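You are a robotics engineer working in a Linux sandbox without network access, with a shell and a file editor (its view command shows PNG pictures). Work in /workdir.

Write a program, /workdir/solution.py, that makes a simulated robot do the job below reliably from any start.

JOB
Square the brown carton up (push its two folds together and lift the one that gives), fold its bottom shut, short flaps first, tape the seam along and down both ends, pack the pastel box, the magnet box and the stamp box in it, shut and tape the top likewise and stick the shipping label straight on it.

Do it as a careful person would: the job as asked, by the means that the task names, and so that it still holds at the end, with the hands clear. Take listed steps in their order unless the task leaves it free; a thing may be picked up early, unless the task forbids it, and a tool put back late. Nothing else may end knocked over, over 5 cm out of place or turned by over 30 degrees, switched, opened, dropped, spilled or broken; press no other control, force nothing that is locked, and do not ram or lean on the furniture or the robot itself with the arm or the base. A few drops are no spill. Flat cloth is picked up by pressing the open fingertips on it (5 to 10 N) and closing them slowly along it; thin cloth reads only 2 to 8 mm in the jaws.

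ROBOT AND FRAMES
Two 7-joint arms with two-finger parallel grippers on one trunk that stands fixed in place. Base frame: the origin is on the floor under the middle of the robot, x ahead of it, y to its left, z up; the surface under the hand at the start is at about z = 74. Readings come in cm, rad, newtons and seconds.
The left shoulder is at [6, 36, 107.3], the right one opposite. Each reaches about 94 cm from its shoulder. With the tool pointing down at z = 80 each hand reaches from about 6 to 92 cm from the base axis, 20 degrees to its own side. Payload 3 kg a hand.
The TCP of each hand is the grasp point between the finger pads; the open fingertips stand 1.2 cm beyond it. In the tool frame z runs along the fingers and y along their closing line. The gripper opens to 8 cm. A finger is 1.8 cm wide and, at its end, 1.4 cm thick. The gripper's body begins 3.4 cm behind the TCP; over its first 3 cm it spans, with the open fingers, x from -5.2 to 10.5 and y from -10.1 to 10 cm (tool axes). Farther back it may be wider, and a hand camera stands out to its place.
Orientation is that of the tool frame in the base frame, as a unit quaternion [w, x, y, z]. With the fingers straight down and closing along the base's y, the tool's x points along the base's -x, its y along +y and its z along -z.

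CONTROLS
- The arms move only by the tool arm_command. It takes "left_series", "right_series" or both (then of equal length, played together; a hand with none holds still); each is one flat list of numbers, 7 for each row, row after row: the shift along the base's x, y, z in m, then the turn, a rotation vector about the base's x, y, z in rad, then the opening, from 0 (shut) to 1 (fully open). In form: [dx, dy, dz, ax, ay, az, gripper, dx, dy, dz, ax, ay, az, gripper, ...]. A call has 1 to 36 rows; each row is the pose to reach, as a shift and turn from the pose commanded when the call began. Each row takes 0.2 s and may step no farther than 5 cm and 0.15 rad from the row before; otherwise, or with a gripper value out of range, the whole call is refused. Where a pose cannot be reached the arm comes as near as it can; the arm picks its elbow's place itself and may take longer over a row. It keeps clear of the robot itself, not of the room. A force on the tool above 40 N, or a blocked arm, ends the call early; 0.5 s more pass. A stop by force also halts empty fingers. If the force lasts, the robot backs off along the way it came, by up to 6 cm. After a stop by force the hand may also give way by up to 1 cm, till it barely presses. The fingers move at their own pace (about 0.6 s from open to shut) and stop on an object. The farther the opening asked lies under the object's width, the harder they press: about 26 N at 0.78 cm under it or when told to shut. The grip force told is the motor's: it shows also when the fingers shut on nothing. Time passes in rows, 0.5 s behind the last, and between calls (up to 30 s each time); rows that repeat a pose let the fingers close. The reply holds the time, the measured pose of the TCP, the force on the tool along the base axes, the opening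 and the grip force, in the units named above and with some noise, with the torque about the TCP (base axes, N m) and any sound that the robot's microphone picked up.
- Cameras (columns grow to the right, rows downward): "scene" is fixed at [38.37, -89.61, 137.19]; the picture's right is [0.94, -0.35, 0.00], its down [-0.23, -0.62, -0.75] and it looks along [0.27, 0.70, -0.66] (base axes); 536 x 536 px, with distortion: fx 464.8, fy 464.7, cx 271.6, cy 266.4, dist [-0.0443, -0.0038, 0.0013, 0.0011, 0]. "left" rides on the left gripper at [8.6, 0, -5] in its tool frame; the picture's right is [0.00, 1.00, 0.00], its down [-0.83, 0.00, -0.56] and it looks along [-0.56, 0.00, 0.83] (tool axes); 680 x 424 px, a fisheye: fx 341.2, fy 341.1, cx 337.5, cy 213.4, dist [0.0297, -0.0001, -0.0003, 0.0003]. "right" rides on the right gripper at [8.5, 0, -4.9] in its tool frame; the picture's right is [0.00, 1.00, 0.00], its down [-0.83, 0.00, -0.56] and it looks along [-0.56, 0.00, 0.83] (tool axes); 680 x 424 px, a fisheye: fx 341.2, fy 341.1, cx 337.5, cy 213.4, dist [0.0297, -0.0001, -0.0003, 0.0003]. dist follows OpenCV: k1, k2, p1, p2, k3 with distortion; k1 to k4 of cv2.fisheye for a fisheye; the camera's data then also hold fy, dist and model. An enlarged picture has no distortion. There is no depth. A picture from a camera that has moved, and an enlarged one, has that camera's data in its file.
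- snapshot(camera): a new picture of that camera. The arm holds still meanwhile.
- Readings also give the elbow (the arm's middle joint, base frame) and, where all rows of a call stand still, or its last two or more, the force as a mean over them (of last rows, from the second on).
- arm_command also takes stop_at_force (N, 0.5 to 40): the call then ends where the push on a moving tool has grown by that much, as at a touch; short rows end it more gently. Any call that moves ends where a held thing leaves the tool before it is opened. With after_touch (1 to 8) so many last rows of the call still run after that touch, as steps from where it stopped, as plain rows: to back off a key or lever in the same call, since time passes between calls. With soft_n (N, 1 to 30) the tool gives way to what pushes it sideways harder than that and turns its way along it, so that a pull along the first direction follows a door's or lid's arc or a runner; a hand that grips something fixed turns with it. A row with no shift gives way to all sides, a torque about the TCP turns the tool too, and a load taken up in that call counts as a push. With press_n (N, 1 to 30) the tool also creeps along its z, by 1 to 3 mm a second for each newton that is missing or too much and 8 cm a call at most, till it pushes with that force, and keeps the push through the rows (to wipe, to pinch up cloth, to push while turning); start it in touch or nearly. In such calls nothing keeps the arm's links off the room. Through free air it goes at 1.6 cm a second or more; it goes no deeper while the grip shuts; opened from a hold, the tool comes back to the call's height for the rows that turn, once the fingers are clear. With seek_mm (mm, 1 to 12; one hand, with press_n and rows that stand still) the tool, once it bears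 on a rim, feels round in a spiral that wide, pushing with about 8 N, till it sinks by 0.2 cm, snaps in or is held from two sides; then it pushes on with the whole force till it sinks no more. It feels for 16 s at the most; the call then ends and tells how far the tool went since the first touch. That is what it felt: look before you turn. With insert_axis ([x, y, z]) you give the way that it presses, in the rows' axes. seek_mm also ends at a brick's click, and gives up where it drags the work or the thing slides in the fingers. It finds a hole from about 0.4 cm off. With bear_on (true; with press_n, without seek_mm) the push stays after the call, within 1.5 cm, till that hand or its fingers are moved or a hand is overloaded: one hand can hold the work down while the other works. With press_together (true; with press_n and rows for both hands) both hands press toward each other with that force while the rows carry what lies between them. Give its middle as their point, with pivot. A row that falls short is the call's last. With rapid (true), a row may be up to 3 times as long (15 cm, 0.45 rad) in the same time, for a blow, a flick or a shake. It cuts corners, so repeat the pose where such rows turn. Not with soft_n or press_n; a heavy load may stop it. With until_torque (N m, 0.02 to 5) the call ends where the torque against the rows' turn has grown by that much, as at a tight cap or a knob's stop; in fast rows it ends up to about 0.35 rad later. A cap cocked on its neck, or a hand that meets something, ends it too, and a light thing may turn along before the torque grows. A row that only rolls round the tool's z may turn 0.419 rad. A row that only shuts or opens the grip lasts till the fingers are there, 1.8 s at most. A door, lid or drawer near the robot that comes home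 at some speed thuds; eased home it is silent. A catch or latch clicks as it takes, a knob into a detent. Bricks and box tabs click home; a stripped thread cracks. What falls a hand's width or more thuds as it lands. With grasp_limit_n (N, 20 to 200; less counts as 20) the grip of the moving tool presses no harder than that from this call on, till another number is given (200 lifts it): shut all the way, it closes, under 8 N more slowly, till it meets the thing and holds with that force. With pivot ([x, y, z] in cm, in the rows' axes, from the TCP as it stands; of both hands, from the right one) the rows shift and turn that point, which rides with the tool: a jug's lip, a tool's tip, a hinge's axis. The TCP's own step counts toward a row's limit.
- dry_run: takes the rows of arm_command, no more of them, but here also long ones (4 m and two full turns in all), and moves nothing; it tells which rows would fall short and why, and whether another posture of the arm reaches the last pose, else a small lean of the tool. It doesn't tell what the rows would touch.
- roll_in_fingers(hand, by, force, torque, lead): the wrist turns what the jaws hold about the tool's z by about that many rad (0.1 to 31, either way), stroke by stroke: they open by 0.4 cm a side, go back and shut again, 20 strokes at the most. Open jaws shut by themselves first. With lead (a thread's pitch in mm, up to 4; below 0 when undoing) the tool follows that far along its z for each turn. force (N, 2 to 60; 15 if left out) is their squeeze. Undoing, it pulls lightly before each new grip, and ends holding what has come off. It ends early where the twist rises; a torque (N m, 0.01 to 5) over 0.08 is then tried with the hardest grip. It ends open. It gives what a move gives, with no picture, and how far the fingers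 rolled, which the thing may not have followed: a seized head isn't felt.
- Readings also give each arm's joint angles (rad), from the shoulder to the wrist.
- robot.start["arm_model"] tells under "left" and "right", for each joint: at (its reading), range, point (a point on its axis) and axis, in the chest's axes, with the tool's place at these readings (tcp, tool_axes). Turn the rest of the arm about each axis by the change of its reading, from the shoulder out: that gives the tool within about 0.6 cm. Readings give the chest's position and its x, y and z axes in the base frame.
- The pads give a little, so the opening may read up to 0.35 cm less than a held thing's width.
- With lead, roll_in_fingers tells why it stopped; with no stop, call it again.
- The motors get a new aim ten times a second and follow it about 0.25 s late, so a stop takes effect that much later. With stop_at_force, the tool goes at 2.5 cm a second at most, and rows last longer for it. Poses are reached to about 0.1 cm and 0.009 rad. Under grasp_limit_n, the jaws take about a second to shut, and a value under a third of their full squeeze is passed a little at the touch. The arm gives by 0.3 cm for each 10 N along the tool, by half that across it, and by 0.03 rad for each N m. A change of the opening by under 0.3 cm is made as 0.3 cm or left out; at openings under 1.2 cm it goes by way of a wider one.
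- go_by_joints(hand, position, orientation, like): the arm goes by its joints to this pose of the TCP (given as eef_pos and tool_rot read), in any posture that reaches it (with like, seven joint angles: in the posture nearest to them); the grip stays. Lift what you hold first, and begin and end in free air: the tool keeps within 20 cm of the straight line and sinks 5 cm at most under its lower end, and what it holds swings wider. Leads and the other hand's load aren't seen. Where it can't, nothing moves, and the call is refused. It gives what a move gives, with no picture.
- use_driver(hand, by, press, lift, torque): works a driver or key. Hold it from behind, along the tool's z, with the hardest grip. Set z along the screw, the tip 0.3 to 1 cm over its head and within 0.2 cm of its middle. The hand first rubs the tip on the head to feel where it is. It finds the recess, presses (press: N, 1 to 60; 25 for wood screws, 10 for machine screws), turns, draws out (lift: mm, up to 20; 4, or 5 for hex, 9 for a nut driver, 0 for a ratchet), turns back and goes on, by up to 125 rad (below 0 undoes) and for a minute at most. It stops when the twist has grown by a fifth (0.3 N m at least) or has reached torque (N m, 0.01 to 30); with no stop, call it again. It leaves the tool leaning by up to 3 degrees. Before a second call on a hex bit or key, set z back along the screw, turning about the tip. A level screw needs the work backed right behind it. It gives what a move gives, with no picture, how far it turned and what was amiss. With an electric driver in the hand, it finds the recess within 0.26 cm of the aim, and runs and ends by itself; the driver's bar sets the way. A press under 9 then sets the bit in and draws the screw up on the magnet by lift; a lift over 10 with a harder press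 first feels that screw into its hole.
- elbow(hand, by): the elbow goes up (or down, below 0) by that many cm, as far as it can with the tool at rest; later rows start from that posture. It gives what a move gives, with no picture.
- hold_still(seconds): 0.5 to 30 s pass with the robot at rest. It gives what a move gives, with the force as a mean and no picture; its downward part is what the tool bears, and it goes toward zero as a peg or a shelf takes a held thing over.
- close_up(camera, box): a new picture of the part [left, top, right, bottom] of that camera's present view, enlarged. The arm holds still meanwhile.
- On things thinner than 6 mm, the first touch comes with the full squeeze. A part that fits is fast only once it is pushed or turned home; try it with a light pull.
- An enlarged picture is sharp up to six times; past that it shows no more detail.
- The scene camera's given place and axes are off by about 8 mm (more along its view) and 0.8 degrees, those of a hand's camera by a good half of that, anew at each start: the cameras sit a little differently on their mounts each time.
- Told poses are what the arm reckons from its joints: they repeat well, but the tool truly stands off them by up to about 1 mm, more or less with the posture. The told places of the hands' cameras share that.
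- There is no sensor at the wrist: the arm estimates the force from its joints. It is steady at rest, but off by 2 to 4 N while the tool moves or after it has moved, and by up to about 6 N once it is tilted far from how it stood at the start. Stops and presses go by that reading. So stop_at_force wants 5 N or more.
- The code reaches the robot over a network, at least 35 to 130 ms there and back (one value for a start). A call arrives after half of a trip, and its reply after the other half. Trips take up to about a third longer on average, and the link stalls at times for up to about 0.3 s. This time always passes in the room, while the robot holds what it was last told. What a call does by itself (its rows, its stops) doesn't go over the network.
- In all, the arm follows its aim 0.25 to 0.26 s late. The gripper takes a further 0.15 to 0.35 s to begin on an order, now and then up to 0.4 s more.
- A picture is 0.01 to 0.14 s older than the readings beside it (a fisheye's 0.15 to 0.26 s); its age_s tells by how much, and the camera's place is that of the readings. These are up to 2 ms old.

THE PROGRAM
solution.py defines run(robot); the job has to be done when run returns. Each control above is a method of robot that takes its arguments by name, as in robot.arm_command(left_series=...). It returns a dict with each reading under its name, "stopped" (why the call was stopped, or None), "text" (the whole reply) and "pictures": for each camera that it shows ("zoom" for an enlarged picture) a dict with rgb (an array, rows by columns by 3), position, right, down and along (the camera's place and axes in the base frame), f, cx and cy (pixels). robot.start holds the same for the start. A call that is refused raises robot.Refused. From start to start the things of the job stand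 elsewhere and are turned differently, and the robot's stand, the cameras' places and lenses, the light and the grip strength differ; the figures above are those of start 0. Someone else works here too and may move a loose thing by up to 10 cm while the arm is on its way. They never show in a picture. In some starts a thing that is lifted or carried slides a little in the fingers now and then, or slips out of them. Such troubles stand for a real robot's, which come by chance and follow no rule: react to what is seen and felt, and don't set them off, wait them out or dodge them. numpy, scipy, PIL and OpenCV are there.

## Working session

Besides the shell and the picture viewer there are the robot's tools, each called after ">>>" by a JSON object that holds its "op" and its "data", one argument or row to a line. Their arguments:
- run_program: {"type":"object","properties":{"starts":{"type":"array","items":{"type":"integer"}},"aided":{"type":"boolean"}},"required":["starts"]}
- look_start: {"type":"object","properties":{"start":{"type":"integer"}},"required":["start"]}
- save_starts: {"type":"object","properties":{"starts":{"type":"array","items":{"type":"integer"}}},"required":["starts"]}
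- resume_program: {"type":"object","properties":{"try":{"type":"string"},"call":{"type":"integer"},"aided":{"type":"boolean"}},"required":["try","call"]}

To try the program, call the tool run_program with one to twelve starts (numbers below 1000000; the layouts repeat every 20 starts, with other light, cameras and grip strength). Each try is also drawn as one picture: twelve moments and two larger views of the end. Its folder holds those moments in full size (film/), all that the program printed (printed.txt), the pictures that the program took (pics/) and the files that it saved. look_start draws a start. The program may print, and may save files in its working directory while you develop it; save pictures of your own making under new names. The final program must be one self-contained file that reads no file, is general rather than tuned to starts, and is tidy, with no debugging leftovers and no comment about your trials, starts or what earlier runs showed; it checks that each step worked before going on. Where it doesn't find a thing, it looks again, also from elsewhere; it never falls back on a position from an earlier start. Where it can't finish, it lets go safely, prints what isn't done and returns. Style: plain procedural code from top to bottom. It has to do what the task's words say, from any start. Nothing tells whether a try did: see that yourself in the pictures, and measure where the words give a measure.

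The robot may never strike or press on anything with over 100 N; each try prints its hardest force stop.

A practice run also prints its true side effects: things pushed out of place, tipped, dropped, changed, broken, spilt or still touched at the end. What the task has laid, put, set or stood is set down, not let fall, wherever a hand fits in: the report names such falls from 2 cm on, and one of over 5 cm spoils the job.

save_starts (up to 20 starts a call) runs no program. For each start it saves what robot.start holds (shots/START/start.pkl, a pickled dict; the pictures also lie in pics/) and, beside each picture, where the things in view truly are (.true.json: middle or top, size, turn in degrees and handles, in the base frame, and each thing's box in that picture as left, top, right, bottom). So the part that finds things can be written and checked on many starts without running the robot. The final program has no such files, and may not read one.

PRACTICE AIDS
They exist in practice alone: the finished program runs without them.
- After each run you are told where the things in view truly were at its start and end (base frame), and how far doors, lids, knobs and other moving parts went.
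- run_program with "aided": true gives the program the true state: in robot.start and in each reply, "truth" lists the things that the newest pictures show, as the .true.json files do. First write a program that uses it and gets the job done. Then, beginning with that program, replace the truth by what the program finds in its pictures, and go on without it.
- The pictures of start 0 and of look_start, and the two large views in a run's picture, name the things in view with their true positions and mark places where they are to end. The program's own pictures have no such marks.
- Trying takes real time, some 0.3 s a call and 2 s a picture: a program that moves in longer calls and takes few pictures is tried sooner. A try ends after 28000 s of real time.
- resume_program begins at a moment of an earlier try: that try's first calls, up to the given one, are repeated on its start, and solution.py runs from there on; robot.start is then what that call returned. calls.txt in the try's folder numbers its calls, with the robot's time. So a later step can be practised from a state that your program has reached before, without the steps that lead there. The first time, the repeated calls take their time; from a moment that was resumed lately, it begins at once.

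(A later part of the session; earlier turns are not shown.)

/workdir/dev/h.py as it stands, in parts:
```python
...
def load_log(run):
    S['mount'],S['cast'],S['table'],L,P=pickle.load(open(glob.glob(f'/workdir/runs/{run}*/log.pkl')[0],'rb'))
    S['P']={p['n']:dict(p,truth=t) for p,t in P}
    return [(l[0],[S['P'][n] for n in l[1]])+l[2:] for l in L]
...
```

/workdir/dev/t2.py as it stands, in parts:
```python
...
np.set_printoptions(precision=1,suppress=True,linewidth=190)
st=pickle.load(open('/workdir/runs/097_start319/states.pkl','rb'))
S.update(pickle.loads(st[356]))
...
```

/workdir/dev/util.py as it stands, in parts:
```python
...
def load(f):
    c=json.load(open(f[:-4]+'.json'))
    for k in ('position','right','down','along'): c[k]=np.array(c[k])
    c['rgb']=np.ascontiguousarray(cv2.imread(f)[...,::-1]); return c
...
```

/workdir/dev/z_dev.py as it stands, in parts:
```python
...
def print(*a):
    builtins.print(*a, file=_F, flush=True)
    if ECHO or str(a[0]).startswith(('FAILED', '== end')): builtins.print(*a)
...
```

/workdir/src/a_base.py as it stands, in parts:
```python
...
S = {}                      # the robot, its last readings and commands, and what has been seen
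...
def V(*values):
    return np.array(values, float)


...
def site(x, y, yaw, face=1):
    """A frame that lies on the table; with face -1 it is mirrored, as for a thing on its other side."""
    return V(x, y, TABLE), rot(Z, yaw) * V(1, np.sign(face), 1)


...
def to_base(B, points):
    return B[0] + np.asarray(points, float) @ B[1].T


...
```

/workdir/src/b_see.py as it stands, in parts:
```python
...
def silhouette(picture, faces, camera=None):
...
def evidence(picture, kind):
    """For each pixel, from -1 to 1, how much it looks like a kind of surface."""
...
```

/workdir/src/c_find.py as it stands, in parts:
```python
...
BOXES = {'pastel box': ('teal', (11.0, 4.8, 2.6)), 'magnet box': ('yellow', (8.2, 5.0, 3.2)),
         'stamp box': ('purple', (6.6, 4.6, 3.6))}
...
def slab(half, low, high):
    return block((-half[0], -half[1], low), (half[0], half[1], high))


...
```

```bash
cd /workdir; sed -n 1,249p src/b_see.py
```

```text
# ---------------------------------------------------------------- cameras

BOX_FACES = np.array([[[s * (k == 0) + a * (k == 1) + b * (k == 2), s * (k == 1) + a * (k == 2) + b * (k == 0),
                        s * (k == 2) + a * (k == 0) + b * (k == 1)] for a, b in ((-1, -1), (1, -1), (1, 1), (-1, 1))]
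                      for k in range(3) for s in (-1, 1)], float)


def block(low, high):
    """The six faces of a block between two corners."""
    low, high = V(*low), V(*high)
    return (low + high) / 2 + BOX_FACES * (high - low) / 2


def drum(x, y, radius, low, high):
    """The side and top faces of an upright cylinder."""
    a = np.arange(17) * 22.5
    rim = [np.column_stack([x + radius * cos(a), y + radius * sin(a), np.full(17, z)]) for z in (low, high)]
    i = np.arange(16)
    return np.vstack([np.stack([rim[0][i], rim[0][i + 1], rim[1][i + 1], rim[1][i]], 1),
                      rim[1][np.column_stack([i, i + 1, 14 - i, 15 - i])[:7]]])


def snap(hand):
    """A picture from a hand's camera, with the hand's pose at that moment."""
    wait(0.5)
    picture = dict(note(S['robot'].snapshot(camera=hand))['pictures'][hand])
    picture.update(hand=hand, tool=ori(hand), tcp=pos(hand), opening=width(hand))
    return picture


def camera_of(picture, mount=None):
    """The camera's place and axes, corrected for how it truly sits on its mount."""
    mount = S['mount'][picture['hand']] if mount is None else mount
    axes = np.column_stack([picture['right'], picture['down'], picture['along']])
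    return picture['position'] + picture['tool'] @ mount[:3], axes @ turn_by(np.radians(mount[3:]))


def project(picture, points, camera=None):
    eye, axes = camera or camera_of(picture)
    d = (points - eye) @ axes
    r = np.hypot(d[..., 0], d[..., 1]) + 1e-9
    t = np.minimum(np.arctan2(r, d[..., 2]), 1.6)
    k1, k2, k3, k4 = picture['dist']
    scale = t * (1 + t * t * (k1 + t * t * (k2 + t * t * (k3 + t * t * k4)))) / r
    return V(picture['cx'], picture['cy']) + V(picture['f'], picture['fy']) * d[..., :2] * scale[..., None]


def sample(picture, image, points):
    """The values of an image of the picture's size at a grid of points in the room."""
    uv = project(picture, points).astype(np.float32)
    return cv2.remap(image, uv[..., 0], uv[..., 1], cv2.INTER_LINEAR)


def silhouette(picture, faces, camera=None):
    t = np.linspace(0, 1, 6, endpoint=False)[:, None]
    rings = faces[:, :, None] * (1 - t) + np.roll(faces, -1, 1)[:, :, None] * t
    mask = np.zeros(picture['rgb'].shape[:2], np.uint8)
    for ring in project(picture, rings.reshape(len(faces), -1, 3), camera):
        cv2.fillPoly(mask, [np.round(ring * 16).astype(np.int32)], 1, shift=4)
    return mask


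def free_view(picture):
    """1 where the hand's own fingers and the lens's rim do not hide the room."""
    if 'free' not in picture:
        w = picture['opening'] / 2
        parts = [block((-1.3, s * (w - 0.3), -1.5), (1.3, s * (w + 2.0), 1.6)) for s in (1, -1)]
        parts += [block((-1.5, s * (w - 0.3), -3.8), (1.5, s * (w + 3.2), -1.0)) for s in (1, -1)]
        parts += [block((-2.3, -10.5, -4.4), (2.3, 10.5, -3.2))]
        hidden = silhouette(picture, to_base((picture['tcp'], picture['tool']), np.vstack(parts)))
        rows, cols = np.indices(hidden.shape)
        hidden[np.hypot(cols - picture['cx'], rows - picture['cy']) > 1.1 * picture['f']] = 1
        picture['free'] = (1 - hidden).astype(np.float32)
    return picture['free']


def colours(picture):
    """Log ratios red/green and green/blue without the camera's colour cast, and the green level."""
    rgb = cv2.GaussianBlur(picture['rgb'].astype(np.float32), (0, 0), 0.9) + 4
    cast = S['cast'][picture['hand']].astype(np.float32)
    return np.log(rgb[..., 0] / rgb[..., 1]) - cast[0], np.log(rgb[..., 1] / rgb[..., 2]) - cast[1], rgb[..., 1]


def evidence(picture, kind):
    """For each pixel, from -1 to 1, how much it looks like a kind of surface."""
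    rg, gb, level = colours(picture)
    brown = rg - 0.55 * gb

    def all_of(*tests):
        return np.clip(np.min(tests, 0), -1, 1)

    def any_of(*tests):
        return np.max(tests, 0)

    def wood():
        return all_of((-0.042 - brown) / 0.02, (gb - 0.25) / 0.08, (0.75 - gb) / 0.1, (rg + 0.05) / 0.04)

    def cardboard():
        return all_of((brown + 0.042) / 0.02, (gb - 0.2) / 0.08, (0.25 - brown) / 0.08)

    def tape():
        return all_of((gb - 0.65) / 0.15, (rg - 0.3) / 0.08, (0.8 - rg) / 0.1)

    def white(share):
        lit = np.percentile(level[::4, ::4], 80)
        return all_of((0.22 - np.abs(gb)) / 0.08, (0.2 - np.abs(rg)) / 0.08, (level / lit - share) / 0.1)

    kinds = {'wood': wood, 'tape': tape, 'cardboard': cardboard,
             'table': lambda: any_of(wood(), all_of((level - 220) / 15, (gb - 0.08) / 0.05)),
             'carton': lambda: any_of(cardboard(), tape()),
             'red': lambda: all_of((brown - 0.25) / 0.15, (rg - 0.35) / 0.1, (0.45 - np.abs(gb)) / 0.1),
             'thing': lambda: -any_of(all_of((gb - 0.22) / 0.1, (0.8 - gb) / 0.12, (rg + 0.03) / 0.08), cardboard()),
             'card': lambda: white(0.62),
             'label': lambda: white(0.72),
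             'dark': lambda: all_of((0.1 - gb) / 0.1, (0.1 - rg) / 0.1, (rg + 0.35) / 0.1, (125 - level) / 20),
             'teal': lambda: all_of((-0.25 - rg) / 0.12, (0.3 - np.abs(gb)) / 0.1),
             'yellow': lambda: all_of((-0.2 - brown) / 0.06, (gb - 0.54) / 0.1, (0.27 - np.abs(rg)) / 0.05),
             'purple': lambda: all_of((-0.15 - gb) / 0.12, (rg - 0.08) / 0.08)}
    return (kinds[kind]() * free_view(picture)).astype(np.float32)


def table_grid(step, z=TABLE):
    x, y = np.meshgrid(np.arange(15, 100, step), np.arange(-90, 45, step), indexing='ij')
    return np.stack([x, y, np.full_like(x, z)], -1)


def plan_map(pictures, kind, z, step=0.5):
    """How much of a kind of surface shows on a level plane, from 0 to 1, and that plane's grid."""
    grid = table_grid(step, z)
    seen = sum(sample(p, free_view(p), grid) for p in pictures)
    return sum(sample(p, np.maximum(evidence(p, kind), 0), grid) for p in pictures) / (seen + 0.5), grid


def learn_cast(pictures):
    """Sets each camera's colour cast from the wood of the table."""
    grid = table_grid(1.0)[20:60, 20:100]
    for hand in HANDS:
        S['cast'][hand] = np.zeros(2)
        rg, gb, red, free = np.hstack([[sample(p, im, grid).ravel() for im in
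                                        colours(p)[:2] + (p['rgb'][..., 0].astype(np.float32), free_view(p))]
                                       for p in pictures if p['hand'] == hand])
        warm = (free > 0.99) & (red < 250) & (gb > 0.2) & (gb < 0.7) & (rg > 0.05) & (rg < 0.35)
        need(warm.sum() > 200, 'the table is not in view')
        brown = rg - 0.55 * gb
        wood = warm & (brown < np.percentile(brown[warm], 15) + 0.035)
        S['cast'][hand] = V(np.median(rg[wood]) - 0.18, np.median(gb[wood]) - 0.45)


def grain_matches(pictures, step, reach):
    """Pairs of places at which two pictures show the same patch of the table's grain."""
    grid, half, maps = table_grid(step), int(2.2 / step), []
    for p in pictures:
        grey = np.log(sample(p, p['rgb'][..., 1:].astype(np.float32).mean(2), grid) + 10)
        near = np.linalg.norm(grid - p['position'], axis=-1) < 1.55 * (p['position'][2] - TABLE)
        wood = cv2.blur(sample(p, evidence(p, 'wood'), grid), (7, 7)) > 0.2
        usable = cv2.erode((wood & near).astype(np.uint8), np.ones((2 * half + 9,) * 2, np.uint8))
        maps.append((cv2.GaussianBlur(grey, (0, 0), 0.9) - cv2.GaussianBlur(grey, (0, 0), 5), usable))
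    far, pairs = half + int(reach / step), []
    for i, j in zip(*np.triu_indices(len(pictures), 1)):
        for r, c in np.argwhere((maps[i][1] & maps[j][1])[far:-far:half, far:-far:half]) * half + far:
            fit = cv2.matchTemplate(maps[j][0][r - far:r + far + 1, c - far:c + far + 1],
                                    maps[i][0][r - half:r + half + 1, c - half:c + half + 1], cv2.TM_CCOEFF_NORMED)
            a, b = np.unravel_index(np.argmax(fit), fit.shape)
            if fit[a, b] < 0.55 or not (0 < a < len(fit) - 1 and 0 < b < len(fit) - 1):
                continue
            n = fit[a - 1:a + 2, b - 1:b + 2].astype(float)
            mixed = (n[0, 0] + n[2, 2] - n[0, 2] - n[2, 0]) / 4
            bend = -np.array([[n[0, 1] + n[2, 1] - 2 * n[1, 1], mixed], [mixed, n[1, 0] + n[1, 2] - 2 * n[1, 1]]])
            if np.linalg.eigvalsh(bend)[0] > 0.008:
                peak = V(a, b) + np.linalg.solve(bend, V(n[2, 1] - n[0, 1], n[1, 2] - n[1, 0]) / 2) - (far - half)
                weight = np.linalg.cholesky(bend / (1.05 - n[1, 1])).T / step
                pairs.append((i, j, grid[r, c], grid[r, c] + V(*peak, 0) * step, weight))
    return pairs


def calibrate(pictures):
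    """Finds how both cameras sit on their mounts, so that all pictures agree on the table's grain."""
    for reach in (2.5, 0.7):
        pairs = grain_matches(pictures, 0.13, reach)
        need(len(pairs) > 40, 'too little of the table is in view to check the cameras')
        first, second, here, there, weight = (np.array(column) for column in zip(*pairs))
        eyes, axes = (np.array(column) for column in zip(*[camera_of(p) for p in pictures]))
        rays = [(k, np.einsum('ni,nij->nj', q - eyes[k], axes[k])) for k, q in ((first, here), (second, there))]

        def misfit(mounts):
            cameras = [camera_of(p, mounts.reshape(2, 6)[HANDS.index(p['hand'])]) for p in pictures]
            eye, ax = (np.array(column) for column in zip(*cameras))
            spots = []
            for k, ray in rays:
                d = np.einsum('nij,nj->ni', ax[k], ray)
                spots.append(eye[k, :2] + d[:, :2] * (TABLE - eye[k, 2:]) / d[:, 2:])
            return np.r_[np.einsum('nij,nj->ni', weight, spots[0] - spots[1]).ravel() * 3, mounts]

        mounts = least_squares(misfit, np.r_[S['mount']['left'], S['mount']['right']], loss='soft_l1').x
        mounts = least_squares(misfit, mounts, loss='cauchy').x
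        S['mount'] = dict(zip(HANDS, mounts.reshape(2, 6)))


def climb(score, start, steps, rounds):
    """Pattern search for the highest score, with steps that are halved from round to round."""
    best, top = V(*start), score(V(*start))
    for size in 0.5 ** np.arange(rounds):
        moves = [k * size * step for step in np.diag(steps) if step.any() for k in (1, -1)]
        for _ in range(12):
            before = top
            for step in moves:
                value = score(best + step)
                if value > top:
                    best, top = best + step, value
            if top == before:
                break
    return best, top


def fit_shape(views, shape, starts, steps, rounds=6):
    """Fits (x, y, yaw, further sizes) of a shape to views, which are (picture, evidence) pairs.

    Returns the fit and how well its silhouette is filled, from -1 to 1; evidence of 0 does not count.
    """
    cameras = [camera_of(picture) for picture, _ in views]

    def masks(q):
        faces = to_base(site(*q[:3]), shape(*q[3:]))
        return [silhouette(picture, faces, camera) for (picture, _), camera in zip(views, cameras)]

    def score(q):
        return sum(cv2.mean(seen, mask)[0] * cv2.countNonZero(mask) for (_, seen), mask in zip(views, masks(q)))

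    starts = sorted(starts, key=lambda q: -score(V(*q)))[:3]
    best = max((climb(score, q, V(*steps), 2) for q in starts), key=lambda found: found[1])[0]
    best, top = climb(score, best, V(*steps) / 2, rounds - 1)
    area = sum(float((np.abs(seen) * mask).sum()) for (_, seen), mask in zip(views, masks(best)))
    return best, top / max(area, 300.0)


def views_of(pictures, kind):
    return [(p, evidence(p, kind)) for p in pictures]


def closed(seen, size):
    """Evidence with its gaps filled up to a size in pixels."""
    return cv2.morphologyEx(seen, cv2.MORPH_CLOSE, np.ones((size, size), np.uint8))


def strongest(seen, grid, blur):
    """Where a plan map is strongest after blurring over so many cells."""
    return grid.reshape(-1, 3)[np.argmax(cv2.GaussianBlur(seen, (0, 0), blur))]
```

```bash
cd /workdir; cat dev/f7.py; nproc; free -g | head -2
```

```text
from h import *
import h
from multiprocessing import Pool
np.set_printoptions(precision=1,suppress=True,linewidth=170)
def job(run):
    E=[];out=[]
    lab=pickle.load(open(run+'/state2.pkl','rb'))['label']
    run=run.split('/')[-1]
    L=load_log(run); S['label']=lab; seen=set()
    for name,pics,a,k,r,T in L:
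        if name!='find_box' or len(pics)==2 and pics[-1]['n']%5: continue
        t=T.get(a[0]) or next((p['truth'][a[0]] for p in pics[::-1] if a[0] in p['truth']),None)
        if t is None or t['centre'][2]>76 or len(E)>14: continue
        n=find_box(pics,*a,**k)
        f=lambda r:None if r is None else V(*(r[0][:2]-t['centre'][:2]),wrap(r[0][2]-t['yaw'],180))
        eo,en=f(r),f(n)
        if eo is None and en is None: continue
        if eo is None or en is None or np.abs(en/(0.4,0.4,3)).max()>1 or np.abs(eo/(0.6,0.6,5)).max()>1: out.append(f"{run} {pics[-1]['n']} {len(pics)} {a[0]} {eo} {en}")
        else: E.append((*eo,*en))
    return E,out
with Pool(2) as P: R=P.map(job,sorted(glob.glob('/workdir/runs/095*')))
for _,o in R: [print(l) for l in o[:7]]
E=np.array([e for r in R for e in r[0]]); print(len(E),np.sqrt((E**2).mean(0)).round(2).tolist())
2
               total        used        free      shared  buff/cache   available
Mem:               3           0           3           0           0           3
```

```bash
cd /workdir/dev; cat > f11.py <<'EOF'
from h import *
import h,re
from multiprocessing import Pool
np.set_printoptions(precision=1,suppress=True,linewidth=170)
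def job(run):
    out=[]
    st=pickle.load(open(run+'/states.pkl','rb'))
    run=run.split('/')[-1]
    L=load_log(run)
    for name,pics,a,k,r,T in L:
        if name!='find_box' or len(pics)!=2 or r is None: continue
        n=pics[-1]['n']
        s=pickle.loads(st[n-1])
        if a[0] not in s['boxes']: continue
        old=s['boxes'][a[0]][0]
        if np.hypot(*(r[0]-old)[:2])<1.5: continue
        t=T.get(a[0])
        out.append((run,n,a[0],old,r[0],t and V(*t['centre'],t['yaw']),pics,{k:s[k] for k in ('mount','cast','table','label','boxes','card','gun','carton')}))
    return out
R=[]
for run in sorted(glob.glob('/workdir/runs/09[357]*')):
    try: R+=job(run)
    except Exception as e: print(run,repr(e))
for r in R:
    t=r[5]; print(r[0],r[1],r[2],r[3],r[4],t,'?' if t is None else 'TRUE' if np.hypot(*(t[:2]-r[4][:2]))<1.2 else 'FALSE', '' if t is None else 'oldok' if np.hypot(*(t[:2]-r[3][:2]))<1.2 else '')
for r in R:
    for p in r[6]: p.pop('free',None); p.pop('truth',None)
pickle.dump(R,open('/workdir/dev/rebook.pkl','wb'))
EOF
python3 f11.py
```

```text
/workdir/runs/093_start200 FileNotFoundError(2, 'No such file or directory')
/workdir/runs/093_start204 FileNotFoundError(2, 'No such file or directory')
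/workdir/runs/093_start205 FileNotFoundError(2, 'No such file or directory')
/workdir/runs/093_start207 FileNotFoundError(2, 'No such file or directory')
/workdir/runs/093_start209 FileNotFoundError(2, 'No such file or directory')
/workdir/runs/093_start210 FileNotFoundError(2, 'No such file or directory')
/workdir/runs/093_start212 FileNotFoundError(2, 'No such file or directory')
/workdir/runs/093_start213 FileNotFoundError(2, 'No such file or directory')
/workdir/runs/093_start214 FileNotFoundError(2, 'No such file or directory')
/workdir/runs/093_start215 FileNotFoundError(2, 'No such file or directory')
/workdir/runs/093_start217 FileNotFoundError(2, 'No such file or directory')
/workdir/runs/093_start219 FileNotFoundError(2, 'No such file or directory')
095_start200 105 stamp box [58.4 -8.4 35.5] [ 67.3 -12.   39. ] [ 67.4 -12.   75.8  38. ] TRUE 
095_start200 379 magnet box [56.2 10.6 94. ] [47.4 -5.  76. ] [ 56.2  10.5  75.6 -86. ] FALSE oldok
095_start200 379 stamp box [ 71.2 -10.1  42.8] [ 69.1 -10.4  35. ] [ 69.2 -10.5  75.8  35. ] TRUE 
095_start200 407 magnet box [47.4 -5.  76. ] [56.  10.6 88.2] [ 56.2  10.5  75.6 -86. ] TRUE 
095_start200 431 pastel box [47.5 -4.1 78.8] [ 58.1 -30.2 150.2] [ 58.  -30.   75.7 -28. ] TRUE 
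095_start200 457 magnet box [56.1 10.6 93.8] [ 57.9 -30.  144.5] [ 57.9 -30.   78.6 152. ] TRUE 
095_start200 483 stamp box [ 69.  -10.7  36. ] [ 59.1 -31.  136. ] [ 58.2 -30.2  82.  -28. ] TRUE 
095_start201 384 pastel box [ 56.   23.8 130.8] [ 57.5 -23.  146. ] [ 57.1 -22.6  75.7 148. ] TRUE 
095_start201 427 magnet box [55.3  5.6  2.2] [ 57.5 -23.2 147.2] [ 57.2 -22.7  78.6 149. ] TRUE 
095_start201 536 stamp box [64.8  3.9 43.5] [ 58.4 -23.2 134.8] [ 57.1 -22.7  82.  149. ] FALSE 
095_start202 30 magnet box [ 54.5  11.5 115.5] [ 55.8   6.7 108. ] [ 54.5  11.5  75.6 116. ] FALSE oldok
095_start202 47 magnet box [ 55.8   6.7 108. ] [ 56.8   2.5 113.5] [ 54.5  11.5  75.6 116. ] FALSE 
095_start202 61 magnet box [ 56.8   2.5 113.5] [ 54.5  11.1 114.5] [ 54.5  11.5  75.6 116. ] TRUE 
095_start202 379 pastel box [64.3  3.8  9. ] [ 61.5 -20.5 148.5] [ 61.8 -20.7  75.7 -30. ] TRUE 
095_start202 404 magnet box [ 54.6  11.4 116. ] [ 62.4 -21.  141.8] [ 61.9 -20.8  78.6 -30. ] TRUE 
095_start203 114 pastel box [57.2 16.9 80.2] [61.5  4.2 76. ] [57.1 16.8 75.3 81. ] FALSE oldok
095_start203 360 pastel box [61.5  4.2 76. ] [57.3 16.9 80.8] [57.1 16.8 75.3 81. ] TRUE 
095_start203 446 pastel box [54.3 19.7 80. ] [ 56.5 -24.5 142.5] [ 56.5 -24.6  75.7 144. ] TRUE 
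095_start203 490 magnet box [58.2  2.6 -2. ] [ 56.8 -25.  142. ] [ 56.3 -24.6  78.6 -36. ] TRUE 
095_start203 516 stamp box [ 72.1  -4.8 140. ] [ 57.4 -25.2 134. ] [ 56.5 -24.7  82.  144. ] TRUE 
095_start205 336 stamp box [ 47.8   6.9 153.8] [49.4  7.  56.2] [ 47.8   6.9  75.8 152. ] FALSE oldok
095_start205 361 pastel box [47.2 29.1 41.8] [ 56.1 -21.6 144.2] [ 56.1 -21.8  75.7 145. ] TRUE 
095_start205 387 magnet box [ 33.   13.7 149.2] [ 56.4 -22.5 148. ] [ 56.2 -21.9  78.6 -35. ] TRUE 
095_start205 412 stamp box [ 47.7   6.9 152.5] [ 57.1 -22.5 140. ] [ 56.  -21.8  82.  144. ] FALSE 
095_start206 349 pastel box [35.2 10.2 85. ] [ 54.9 -22.8 136.5] [ 54.6 -22.8  75.7 142. ] TRUE 
095_start206 376 magnet box [46.2  6.8 42. ] [ 54.8 -23.  160. ] [ 54.8 -22.8  78.6 -38. ] TRUE 
095_start206 394 stamp box [ 68.8   3.4 133.5] [ 64.4  -1.7 132.8] [ 64.2  -1.7  75.8 -47. ] TRUE 
095_start206 437 stamp box [ 65.4  -0.1 132.5] [ 55.4 -23.4 152. ] [ 54.7 -22.7  82.  -39. ] TRUE 
095_start207 76 pastel box [ 62.3  -0.2 -12. ] [67.7  3.9 -6.2] [ 63.5   4.8  75.3 -12. ] FALSE 
095_start207 303 pastel box [67.7  3.9 -6.2] [ 63.5   4.8 169. ] [ 63.5   4.8  75.3 -12. ] TRUE 
095_start207 327 pastel box [ 62.7   7.8 168.5] [65.9  6.9 -9. ] [ 62.5   7.5  75.3 -12. ] FALSE oldok
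095_start207 375 pastel box [ 64.6   7.  168.5] [ 62.8   7.4 -10. ] [ 62.6   7.4  75.3 -11. ] TRUE 
095_start208 381 pastel box [49. -1. 66.] [ 55.8 -27.5 155.5] [ 55.8 -27.1  75.7 156. ] TRUE 
095_start208 407 magnet box [ 76.3  -4.9 117.8] [ 56.1 -27.2 140. ] [ 55.6 -27.   78.6 -24. ] TRUE 
095_start208 433 stamp box [ 64.3  -2.3 140.2] [ 55.8 -24.7 146. ] [ 55.6 -27.1  82.  156. ] FALSE 
095_start210 78 pastel box [49.3  5.2 69.8] [ 68.1  -5.4 129.8] [49.4  5.3 75.3 70. ] FALSE oldok
095_start210 296 pastel box [ 68.1  -5.4 129.8] [49.2  5.2 69. ] [49.4  5.3 75.3 70. ] TRUE 
095_start210 360 pastel box [49.2  5.2 69. ] [48.8  2.8 80. ] [49.4  5.3 75.3 70. ] FALSE oldok
095_start210 377 pastel box [46.9  3.6 80. ] [47.5  6.  66.5] [47.6  6.  75.3 67. ] TRUE 
095_start210 434 pastel box [47.6  6.  67. ] [ 50.6 -34.2 155. ] [ 50.7 -34.1  75.7 -28. ] TRUE 
095_start210 460 magnet box [ 69.7 -13.  153.2] [ 50.8 -34.5 140.8] [ 50.8 -34.1  78.6 -28. ] TRUE 
095_start210 486 stamp box [ 51.1  -7.1 162. ] [ 51.9 -35.  150. ] [ 50.8 -34.1  82.  -29. ] FALSE 
095_start211 287 pastel box [ 34.6  15.  107.5] [ 35.3  12.7 106. ] [ 34.7  15.   75.3 -73. ] FALSE oldok
095_start211 386 pastel box [ 35.3  12.7 106. ] [ 34.9  14.7 107.5] [ 34.7  15.   75.3 -73. ] TRUE 
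095_start211 410 pastel box [ 34.7  15.  107.2] [ 50.5 -18.2 139.8] [ 50.4 -18.2  75.7 142. ] TRUE 
095_start211 435 magnet box [44.2  8.7 65.5] [ 50.4 -18.  136. ] [ 50.5 -18.4  78.6 142. ] TRUE 
095_start211 465 stamp box [67.4 10.  18.5] [ 53.9 -14.5 146. ] [ 53.9 -13.4  76.5 142. ] TRUE 
095_start216 30 magnet box [47.4 17.7 38. ] [ 48.   13.9 117.5] [47.5 17.6 75.6 38. ] FALSE oldok
095_start216 256 magnet box [ 48.   13.9 117.5] [47.8 16.8 56.2] [47.5 17.6 75.6 38. ] TRUE 
095_start216 399 pastel box [ 36.7   1.1 132.5] [ 53.4 -25.  139. ] [ 53.2 -25.   75.7 141. ] TRUE 
095_start216 425 magnet box [47.5 17.6 38. ] [ 53.4 -25.4 140. ] [ 53.2 -25.   78.6 -39. ] TRUE 
095_start216 485 stamp box [ 48.7   5.4 156. ] [ 53.8 -25.5 140.5] [ 53.2 -25.   82.  -39. ] TRUE 
095_start218 349 pastel box [ 47.6  14.7 101.8] [ 56.5 -18.  147. ] [ 56.6 -18.3  75.7 148. ] TRUE 
095_start218 375 magnet box [58.5 22.8  4.5] [ 57.1 -18.2 132. ] [ 56.7 -18.3  78.6 -33. ] TRUE 
095_start218 401 stamp box [ 67.9   6.3 104.5] [ 57.7 -19.  136.2] [ 56.7 -18.2  82.  -33. ] FALSE 
097_start211 240 pastel box [ 34.6  15.  107.5] [ 35.5  12.3 108. ] [ 34.7  15.   75.3 -73. ] FALSE oldok
097_start211 307 pastel box [ 35.5  12.3 108. ] [ 34.8  14.6 107. ] [ 34.7  15.   75.3 -73. ] TRUE 
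097_start211 341 pastel box [ 34.8  14.6 107. ] [ 35.4  12.8 108. ] [ 34.7  15.   75.3 -73. ] FALSE oldok
097_start211 355 pastel box [ 35.4  12.8 108. ] [ 34.6  15.  107. ] [ 34.7  15.   75.3 -73. ] TRUE 
097_start211 402 pastel box [ 34.8  15.  106.5] [ 50.5 -22.3 137.2] [ 50.4 -22.3  75.7 140. ] TRUE 
097_start211 427 magnet box [44.2  8.7 66. ] [ 50.3 -22.  139. ] [ 50.4 -22.2  78.6 140. ] TRUE 
097_start211 453 stamp box [67.3  9.9 20. ] [ 51.1 -23.  138.5] [ 50.4 -22.2  82.  -40. ] TRUE 
097_start300 329 magnet box [56.3 10.7 93.2] [47.5 -5.1 76. ] [ 56.2  10.5  75.6 -86. ] FALSE oldok
097_start300 381 pastel box [47.6 -4.1 78. ] [ 55.5 -31.  151.8] [ 55.2 -30.7  75.7 -28. ] TRUE 
097_start300 395 magnet box [47.5 -5.1 76. ] [56.2 10.7 93.2] [ 56.2  10.5  75.6 -86. ] TRUE 
097_start300 422 magnet box [56.1 10.7 94. ] [ 55.5 -31.  150. ] [ 55.  -30.6  78.6 151. ] TRUE 
097_start300 449 stamp box [58.5 -8.1 36. ] [ 56.2 -30.2 126.8] [ 55.2 -30.8  82.  152. ] TRUE 
097_start302 30 magnet box [ 54.5  11.5 115.5] [ 55.6   6.8 108. ] [ 54.5  11.5  75.6 116. ] FALSE oldok
097_start302 63 magnet box [ 55.6   6.8 108. ] [ 54.5  10.9 114. ] [ 54.5  11.5  75.6 116. ] TRUE 
097_start302 81 magnet box [ 54.5  10.9 114. ] [57.7  1.   2. ] [ 54.5  11.5  75.6 116. ] FALSE oldok
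097_start302 313 magnet box [57.7  1.   2. ] [56.5 23.4 92. ] [56.5 26.7 75.6 91. ] FALSE 
097_start302 350 magnet box [56.5 23.4 92. ] [56.4 27.  92. ] [56.5 26.7 75.6 91. ] TRUE 
097_start302 404 pastel box [56.5  8.7  2.5] [ 61.7 -24.5 147.5] [ 61.4 -24.3  75.7 149. ] TRUE 
097_start302 429 magnet box [56.5 26.7 91.5] [ 61.8 -24.9 149. ] [ 61.4 -24.3  78.6 -31. ] TRUE 
097_start302 455 stamp box [78.   2.6 52. ] [ 62.2 -25.7 138.2] [ 61.5 -24.3  82.  -32. ] FALSE 
097_start304 30 magnet box [49.2  4.9 59. ] [ 50.2   2.  140. ] [49.2  4.9 75.6 59. ] FALSE oldok
097_start304 117 magnet box [ 50.2   2.  140. ] [49.5  3.8  0. ] [49.2  4.9 75.6 59. ] TRUE 
097_start304 135 pastel box [ 39.7   5.7 102. ] [43.3  3.8 15.5] [ 39.7   5.7  75.3 102. ] FALSE oldok
097_start304 349 pastel box [43.3  3.8 15.5] [ 39.7   6.  101.5] [ 39.7   5.7  75.3 102. ] TRUE 
097_start304 382 pastel box [ 39.7   6.  101.5] [ 40.4   3.2 104. ] [ 39.7   5.7  75.3 102. ] FALSE oldok
097_start304 382 magnet box [49.5  3.8  0. ] [ 50.8   3.  109.8] [49.2  4.9 75.6 59. ] FALSE oldok
097_start304 396 pastel box [ 40.4   3.2 104. ] [ 39.7   5.8 101.5] [ 39.7   5.7  75.3 102. ] TRUE 
097_start304 426 pastel box [ 39.7   5.7 101.5] [ 55.9 -31.3 154. ] [ 55.9 -31.3  75.7 151. ] TRUE 
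097_start304 441 magnet box [ 50.8   3.  109.8] [49.2  4.9 59.2] [49.2  4.9 75.6 59. ] TRUE 
097_start304 468 magnet box [49.2  4.8 59.5] [ 56.  -31.5 150.5] [ 56.  -31.3  78.6 -29. ] TRUE 
097_start304 493 stamp box [53.9 -6.1 68.5] [ 57.2 -32.5 144.5] [ 55.9 -31.3  82.  152. ] FALSE 
097_start307 363 pastel box [ 60.2   4.6 166.2] [ 56.4 -23.  144. ] [ 56.3 -22.7  75.7 -34. ] TRUE 
097_start307 388 magnet box [58.  22.8 68.8] [ 56.8 -23.2 147. ] [ 56.4 -22.7  78.6 -35. ] TRUE 
097_start307 414 stamp box [49.8 12.1 21.8] [ 56.5 -22.5 140. ] [ 56.3 -22.6  82.  146. ] TRUE 
097_start309 30 magnet box [41.7 13.3 80.5] [41.5  8.8 79.5] [41.7 13.3 75.6 80. ] FALSE oldok
097_start309 60 magnet box [41.5  8.8 79.5] [42.2  4.5 84.2] [41.7 13.3 75.6 80. ] FALSE 
097_start309 358 magnet box [42.2  4.5 84.2] [41.9 13.5 83. ] [41.7 13.3 75.6 80. ] TRUE 
097_start309 412 pastel box [35.6 -5.6 -8.5] [ 54.4 -23.2 140. ] [ 54.3 -23.4  75.7 -38. ] TRUE 
097_start309 437 magnet box [41.7 13.2 80.2] [ 54.5 -24.  140. ] [ 54.2 -23.5  78.6 -38. ] TRUE 
097_start309 437 stamp box [52.6  2.1 96.5] [53.3  4.7 13.5] [ 52.5   5.8  75.8 -83. ] FALSE 
097_start309 498 stamp box [47.   5.4 95.8] [ 54.6 -23.5 137.2] [ 54.2 -23.5  82.  143. ] TRUE 
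097_start312 244 pastel box [ 35.8   8.7 102.8] [46.   0.4 83.8] [ 35.9   8.7  75.3 -78. ] FALSE oldok
097_start312 285 pastel box [46.   0.4 83.8] [ 36.    8.8 102.2] [ 35.9   8.7  75.3 -78. ] TRUE 
097_start312 361 pastel box [ 36.    4.8 102.8] [ 51.5 -29.2 134.5] [ 51.4 -29.4  75.7 137. ] TRUE 
097_start312 386 magnet box [46.  -1.4 80.5] [ 51.7 -30.  160. ] [ 51.4 -29.5  78.6 -44. ] TRUE 
097_start312 411 stamp box [58.9 -2.4 85.5] [ 51.9 -30.   32.8] [ 51.4 -29.5  82.  -44. ] TRUE 
097_start313 97 magnet box [62.1  6.  79.2] [ 60.5   5.  158.2] [  62.1    5.8   75.6 -101. ] FALSE oldok
097_start313 115 magnet box [ 60.5   5.  158.2] [62.5  5.7 71.2] [  62.1    5.8   75.6 -101. ] TRUE 
097_start314 397 pastel box [ 53.5  -1.2 127. ] [ 60.2 -25.8 146.5] [ 60.2 -26.   75.7 148. ] TRUE 
097_start314 423 magnet box [ 49.4  10.4 129. ] [ 60.5 -26.  136. ] [ 60.2 -25.9  78.6 148. ] TRUE 
097_start314 448 stamp box [65.2 -0.4 61. ] [ 61.3 -26.5 141. ] [ 60.3 -26.   82.  148. ] TRUE 
097_start315 31 magnet box [45.4 15.8 89.2] [ 46.2   7.6 111.2] [45.4 15.9 75.6 89. ] FALSE oldok
097_start315 114 pastel box [48.1  6.2 15.5] [ 41.5   6.8 162. ] [48.1  6.3 75.3 16. ] FALSE oldok
097_start315 224 magnet box [ 46.2   7.6 111.2] [45.8 14.7 92. ] [45.4 15.9 75.6 89. ] FALSE 
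097_start315 248 pastel box [ 41.5   6.8 162. ] [48.2  6.2 15.5] [48.1  6.3 75.3 16. ] TRUE 
097_start315 248 magnet box [45.8 14.7 92. ] [47.   6.1 15.8] [45.4 15.9 75.6 89. ] FALSE 
097_start315 272 magnet box [47.   6.1 15.8] [ 45.4   7.2 106. ] [45.4 15.9 75.6 89. ] FALSE 
097_start315 290 magnet box [ 45.4   7.2 106. ] [45.5 11.5 88.2] [45.4 15.9 75.6 89. ] FALSE 
097_start315 317 pastel box [59.1  3.3 30.8] [46.2 -3.5 12. ] [46.2 -3.4 75.3 12. ] TRUE 
097_start315 317 magnet box [45.5 11.5 88.2] [45.3 16.4 92.5] [45.4 15.9 75.6 89. ] TRUE 
097_start315 386 pastel box [44.5 -0.7 11. ] [ 58.5 -21.5 147.5] [ 58.6 -21.9  75.7 -33. ] TRUE 
097_start315 386 magnet box [45.3 16.4 92.5] [45.7 14.7 93.5] [45.4 15.9 75.6 89. ] FALSE oldok
097_start315 411 magnet box [45.4 15.9 89.2] [ 58.9 -22.5 146.5] [ 58.5 -22.   78.6 -33. ] TRUE 
097_start315 437 stamp box [35.9  3.7 14.2] [ 58.4 -22.  144. ] [ 58.6 -21.8  82.  -31. ] TRUE 
097_start317 45 stamp box [ 67.8  -2.8 148.2] [68.5  0.4 36. ] [ 67.8  -2.8  75.8 -30. ] FALSE oldok
097_start317 63 stamp box [68.5  0.4 36. ] [ 67.8  -2.8 150.8] [ 67.8  -2.8  75.8 -30. ] TRUE 
097_start317 333 pastel box [51.7 10.  90. ] [ 54.9   0.9 124. ] [ 51.8  10.1  75.3 -90. ] FALSE oldok
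097_start317 377 pastel box [ 54.9  11.9 139. ] [ 48.4  16.6 112.5] [ 48.8  16.6  75.3 -74. ] TRUE 
097_start317 404 pastel box [ 48.8  16.6 108. ] [ 61.5 -25.5 147. ] [ 61.6 -25.7  75.7 148. ] TRUE 
097_start317 404 magnet box [ 55.6  -1.  146.2] [56.6 10.  -7.5] [ 56.5  10.3  75.6 161. ] TRUE 
097_start317 431 magnet box [ 56.4  10.4 161. ] [ 61.8 -26.  146.2] [ 61.7 -25.7  78.6 149. ] TRUE 
097_start317 458 stamp box [ 73.8  -4.4 136.5] [ 62.5 -26.5 136. ] [ 61.7 -25.7  82.  -30. ] TRUE 
097_start319 380 stamp box [ 76.5  -7.2 124. ] [ 80.1 -21.1 123. ] [ 80.2 -21.   75.8 125. ] TRUE 
097_start319 433 pastel box [ 58.   13.3 163.8] [ 61.1 -25.  142. ] [ 61.2 -25.2  75.7 -35. ] TRUE 
097_start319 460 magnet box [54.3  3.  16.2] [ 61.5 -25.1 143.5] [ 61.3 -25.2  78.6 145. ] TRUE 
097_start319 548 stamp box [ 77.3  -7.1 123. ] [ 78.   -9.8 122.5] [ 78.1  -9.6  75.8 125. ] TRUE 
097_start319 595 stamp box [ 77.3  -6.9 125. ] [ 56.  -25.   19.2] [  55.6  -26.8   82.  -170. ] FALSE 
```

```bash
cd /workdir/dev; cat > f12.py <<'EOF'
from h import *
import h
np.set_printoptions(precision=1,suppress=True,linewidth=170)
R=pickle.load(open('rebook.pkl','rb'))
def vacant(pictures,place,size):
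    shape=to_base(site(*place),slab(V(*size)/2,0,size[2]))
    out=[]
    for p in pictures:
        m=silhouette(p,shape); out.append(((m*(evidence(p,'wood')>0)).sum()/(m.sum()+50),(m*(evidence(p,'thing')>0)).sum()/(m.sum()+50)))
    return np.round(out,2).T.tolist()
ims=[]
for run,n,name,old,new,t,pics,s in R:
    if t is None or np.hypot(*(t[:2]-s['carton'][:2]))<5: continue
    S.update(s); size=BOXES[name][1]
    true=np.hypot(*(t[:2]-new[:2]))<1.2
    tp=V(t[0],t[1],t[3])
    print(run[-3:],n,name[:3],'T' if true else 'F','d%.1f'%np.hypot(*(old-new)[:2]),'old',vacant(pics,old,size),'new',vacant(pics,new,size),'' if true else ('truth',vacant(pics,tp,size)))
EOF
python3 f12.py
```

```text
200 105 sta T d9.6 old [[0.96, 0.15], [0.0, 0.0]] new [[0.0, 0.0], [0.98, 0.02]] 
200 379 mag F d17.9 old [[0.0, 0.24], [0.0, 0.18]] new [[0.11, 0.06], [0.85, 0.19]] ('truth', [[0.0, 0.24], [0.0, 0.17]])
200 379 sta T d2.2 old [[0.29, 0.0], [0.63, 0.0]] new [[0.0, 0.0], [0.98, 0.0]] 
200 407 mag T d17.8 old [[0.11, 0.0], [0.85, 0.0]] new [[0.0, 0.25], [0.0, 0.63]] 
202 30 mag F d5.0 old [[0.0, 0.2], [0.0, 0.71]] new [[0.0, 0.13], [0.0, 0.8]] ('truth', [[0.0, 0.2], [0.0, 0.71]])
202 47 mag F d4.3 old [[0.0, 0.14], [0.0, 0.78]] new [[0.1, 0.1], [0.83, 0.84]] ('truth', [[0.0, 0.18], [0.0, 0.73]])
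202 61 mag T d8.9 old [[0.1, 0.09], [0.81, 0.19]] new [[0.0, 0.18], [0.0, 0.71]] 
203 114 pas F d13.3 old [[0.0, 0.0], [0.0, 0.0]] new [[0.05, 0.0], [0.91, 0.0]] ('truth', [[0.0, 0.0], [0.0, 0.0]])
203 360 pas T d13.3 old [[0.6, 0.52], [0.36, 0.32]] new [[0.06, 0.06], [0.92, 0.89]] 
205 336 sta F d1.6 old [[0.0, 0.0], [0.86, 0.08]] new [[0.0, 0.02], [0.81, 0.0]] ('truth', [[0.0, 0.0], [0.87, 0.08]])
206 394 sta T d6.8 old [[0.96, 0.49], [0.0, 0.0]] new [[0.0, 0.0], [0.95, 0.0]] 
207 76 pas F d6.8 old [[0.98, 0.0], [0.0, 0.0]] new [[0.11, 0.02], [0.74, 0.28]] ('truth', [[0.01, 0.05], [0.7, 0.34]])
207 303 pas T d4.3 old [[0.07, 0.0], [0.87, 0.0]] new [[0.04, 0.0], [0.93, 0.0]] 
207 327 pas F d3.3 old [[0.03, 0.0], [0.94, 0.0]] new [[0.19, 0.0], [0.74, 0.0]] ('truth', [[0.01, 0.0], [0.97, 0.0]])
207 375 pas T d1.9 old [[0.13, 0.03], [0.79, 0.11]] new [[0.05, 0.05], [0.92, 0.25]] 
210 78 pas F d21.7 old [[0.0, 0.01], [0.0, 0.02]] new [[0.18, 0.01], [0.78, 0.0]] ('truth', [[0.0, 0.01], [0.0, 0.02]])
210 296 pas T d21.7 old [[0.19, 0.27], [0.66, 0.31]] new [[0.04, 0.09], [0.93, 0.88]] 
210 360 pas F d2.5 old [[0.0, 0.08], [0.0, 0.7]] new [[0.0, 0.1], [0.0, 0.74]] ('truth', [[0.0, 0.06], [0.0, 0.72]])
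210 377 pas T d2.5 old [[0.31, 0.3], [0.66, 0.66]] new [[0.04, 0.08], [0.93, 0.89]] 
211 287 pas F d2.4 old [[0.0, 0.11], [0.0, 0.83]] new [[0.0, 0.07], [0.0, 0.77]] ('truth', [[0.0, 0.08], [0.0, 0.85]])
211 386 pas T d2.0 old [[0.92, 0.05], [0.0, 0.59]] new [[0.14, 0.08], [0.0, 0.68]] 
211 465 sta T d27.9 old [[0.97, 0.0], [0.0, 0.0]] new [[0.0, 0.1], [0.79, 0.81]] 
216 30 mag F d3.9 old [[0.0, 0.23], [0.0, 0.67]] new [[0.0, 0.2], [0.0, 0.67]] ('truth', [[0.0, 0.22], [0.0, 0.68]])
216 256 mag T d2.9 old [[0.0, 0.18], [0.0, 0.51]] new [[0.0, 0.18], [0.0, 0.71]] 
211 240 pas F d2.8 old [[0.0, 0.11], [0.0, 0.82]] new [[0.0, 0.09], [0.0, 0.72]] ('truth', [[0.0, 0.1], [0.0, 0.83]])
211 307 pas T d2.4 old [[0.0, 0.2], [0.0, 0.72]] new [[0.0, 0.09], [0.0, 0.85]] 
211 341 pas F d1.9 old [[0.0, 0.09], [0.0, 0.83]] new [[0.0, 0.08], [0.0, 0.73]] ('truth', [[0.0, 0.1], [0.0, 0.83]])
211 355 pas T d2.3 old [[0.21, 0.21], [0.76, 0.75]] new [[0.05, 0.06], [0.92, 0.9]] 
300 329 mag F d18.1 old [[0.0, 0.21], [0.0, 0.11]] new [[0.09, 0.01], [0.86, 0.01]] ('truth', [[0.0, 0.19], [0.0, 0.12]])
300 395 mag T d18.1 old [[0.98, 0.77], [0.0, 0.0]] new [[0.23, 0.19], [0.72, 0.73]] 
302 30 mag F d4.8 old [[0.0, 0.21], [0.0, 0.69]] new [[0.0, 0.13], [0.0, 0.8]] ('truth', [[0.0, 0.22], [0.0, 0.68]])
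302 63 mag T d4.3 old [[0.0, 0.15], [0.0, 0.42]] new [[0.0, 0.19], [0.0, 0.68]] 
302 81 mag F d10.3 old [[0.0, 0.03], [0.0, 0.0]] new [[0.05, 0.0], [0.9, 0.0]] ('truth', [[0.0, 0.03], [0.0, 0.0]])
302 313 mag F d22.4 old [[0.96, 0.96], [0.0, 0.0]] new [[0.16, 0.16], [0.8, 0.76]] ('truth', [[0.23, 0.23], [0.73, 0.67]])
302 350 mag T d3.6 old [[0.0, 0.35], [0.0, 0.5]] new [[0.0, 0.23], [0.0, 0.66]] 
304 30 mag F d3.1 old [[0.0, 0.2], [0.0, 0.72]] new [[0.0, 0.22], [0.0, 0.65]] ('truth', [[0.0, 0.2], [0.0, 0.72]])
304 117 mag T d2.0 old [[0.0, 0.16], [0.0, 0.66]] new [[0.0, 0.18], [0.0, 0.72]] 
304 135 pas F d4.1 old [[0.12, 0.09], [0.42, 0.64]] new [[0.0, 0.04], [0.37, 0.27]] ('truth', [[0.13, 0.09], [0.43, 0.63]])
304 349 pas T d4.2 old [[0.0, 0.3], [0.0, 0.59]] new [[0.0, 0.06], [0.0, 0.88]] 
304 382 pas F d2.9 old [[0.0, 0.08], [0.0, 0.82]] new [[0.0, 0.08], [0.0, 0.66]] ('truth', [[0.0, 0.09], [0.0, 0.8]])
304 382 mag F d1.5 old [[0.0, 0.21], [0.0, 0.44]] new [[0.0, 0.17], [0.0, 0.54]] ('truth', [[0.0, 0.2], [0.0, 0.48]])
304 396 pas T d2.6 old [[0.26, 0.26], [0.7, 0.7]] new [[0.04, 0.06], [0.93, 0.9]] 
304 441 mag T d2.4 old [[0.53, 0.41], [0.44, 0.49]] new [[0.27, 0.19], [0.66, 0.73]] 
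309 30 mag F d4.6 old [[0.0, 0.26], [0.0, 0.66]] new [[0.0, 0.16], [0.0, 0.77]] ('truth', [[0.0, 0.25], [0.0, 0.66]])
309 60 mag F d4.3 old [[0.44, 0.17], [0.52, 0.77]] new [[0.2, 0.11], [0.77, 0.84]] ('truth', [[0.0, 0.22], [0.0, 0.7]])
309 358 mag T d9.0 old [[0.97, 0.27], [0.0, 0.23]] new [[0.0, 0.18], [0.0, 0.73]] 
309 437 sta F d2.7 old [[0.77, 0.0], [0.15, 0.09]] new [[0.04, 0.06], [0.72, 0.17]] ('truth', [[0.0, 0.0], [0.79, 0.29]])
312 244 pas F d13.2 old [[0.0, 0.07], [0.0, 0.14]] new [[0.12, 0.0], [0.85, 0.01]] ('truth', [[0.0, 0.05], [0.0, 0.14]])
312 285 pas T d13.0 old [[0.14, 0.07], [0.8, 0.0]] new [[0.0, 0.06], [0.0, 0.88]] 
313 97 mag F d1.9 old [[0.24, 0.0], [0.67, 0.0]] new [[0.26, 0.0], [0.65, 0.0]] ('truth', [[0.3, 0.0], [0.6, 0.0]])
313 115 mag T d2.1 old [[0.26, 0.0], [0.64, 0.0]] new [[0.33, 0.0], [0.57, 0.0]] 
315 31 mag F d8.3 old [[0.0, 0.29], [0.0, 0.62]] new [[0.09, 0.14], [0.86, 0.8]] ('truth', [[0.0, 0.29], [0.0, 0.62]])
315 114 pas F d6.6 old [[0.04, 0.0], [0.84, 0.0]] new [[0.17, 0.0], [0.69, 0.0]] ('truth', [[0.04, 0.0], [0.84, 0.0]])
315 224 mag F d7.1 old [[0.01, 0.1], [0.76, 0.13]] new [[0.0, 0.23], [0.0, 0.46]] ('truth', [[0.0, 0.31], [0.0, 0.48]])
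315 248 pas T d6.7 old [[0.36, 0.02], [0.54, 0.14]] new [[0.08, 0.0], [0.88, 0.0]] 
315 248 mag F d8.7 old [[0.0, 0.07], [0.0, 0.16]] new [[0.08, 0.0], [0.88, 0.0]] ('truth', [[0.0, 0.13], [0.0, 0.17]])
315 272 mag F d2.0 old [[0.08, 0.0], [0.87, 0.0]] new [[0.1, 0.0], [0.83, 0.0]] ('truth', [[0.0, 0.11], [0.0, 0.15]])
315 290 mag F d4.3 old [[0.02, 0.16], [0.87, 0.49]] new [[0.0, 0.21], [0.0, 0.64]] ('truth', [[0.0, 0.29], [0.0, 0.6]])
315 317 pas T d14.6 old [[0.99, 0.03], [0.0, 0.0]] new [[0.06, 0.02], [0.92, 0.06]] 
315 317 mag T d4.9 old [[0.0, 0.46], [0.0, 0.43]] new [[0.0, 0.21], [0.0, 0.66]] 
315 386 mag F d1.8 old [[0.0, 0.27], [0.0, 0.54]] new [[0.0, 0.23], [0.0, 0.5]] ('truth', [[0.0, 0.29], [0.0, 0.51]])
317 45 sta F d3.2 old [[0.0, 0.0], [0.62, 0.49]] new [[0.0, 0.0], [0.0, 0.75]] ('truth', [[0.0, 0.0], [0.62, 0.48]])
317 63 sta T d3.3 old [[0.26, 0.0], [0.57, 0.0]] new [[0.0, 0.0], [0.98, 0.0]] 
317 333 pas F d9.7 old [[0.0, 0.08], [0.0, 0.69]] new [[0.09, 0.02], [0.88, 0.1]] ('truth', [[0.0, 0.08], [0.0, 0.7]])
317 377 pas T d8.0 old [[0.3, 0.2], [0.67, 0.75]] new [[0.04, 0.04], [0.92, 0.92]] 
317 404 mag T d11.1 old [[0.98, 0.0], [0.0, 0.0]] new [[0.0, 0.21], [0.0, 0.56]] 
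319 380 sta T d14.3 old [[0.98, 0.15], [0.0, 0.0]] new [[0.0, 0.0], [0.94, 0.93]] 
319 548 sta T d2.8 old [[0.35, 0.0], [0.54, 0.0]] new [[0.0, 0.0], [0.88, 0.0]] 
```

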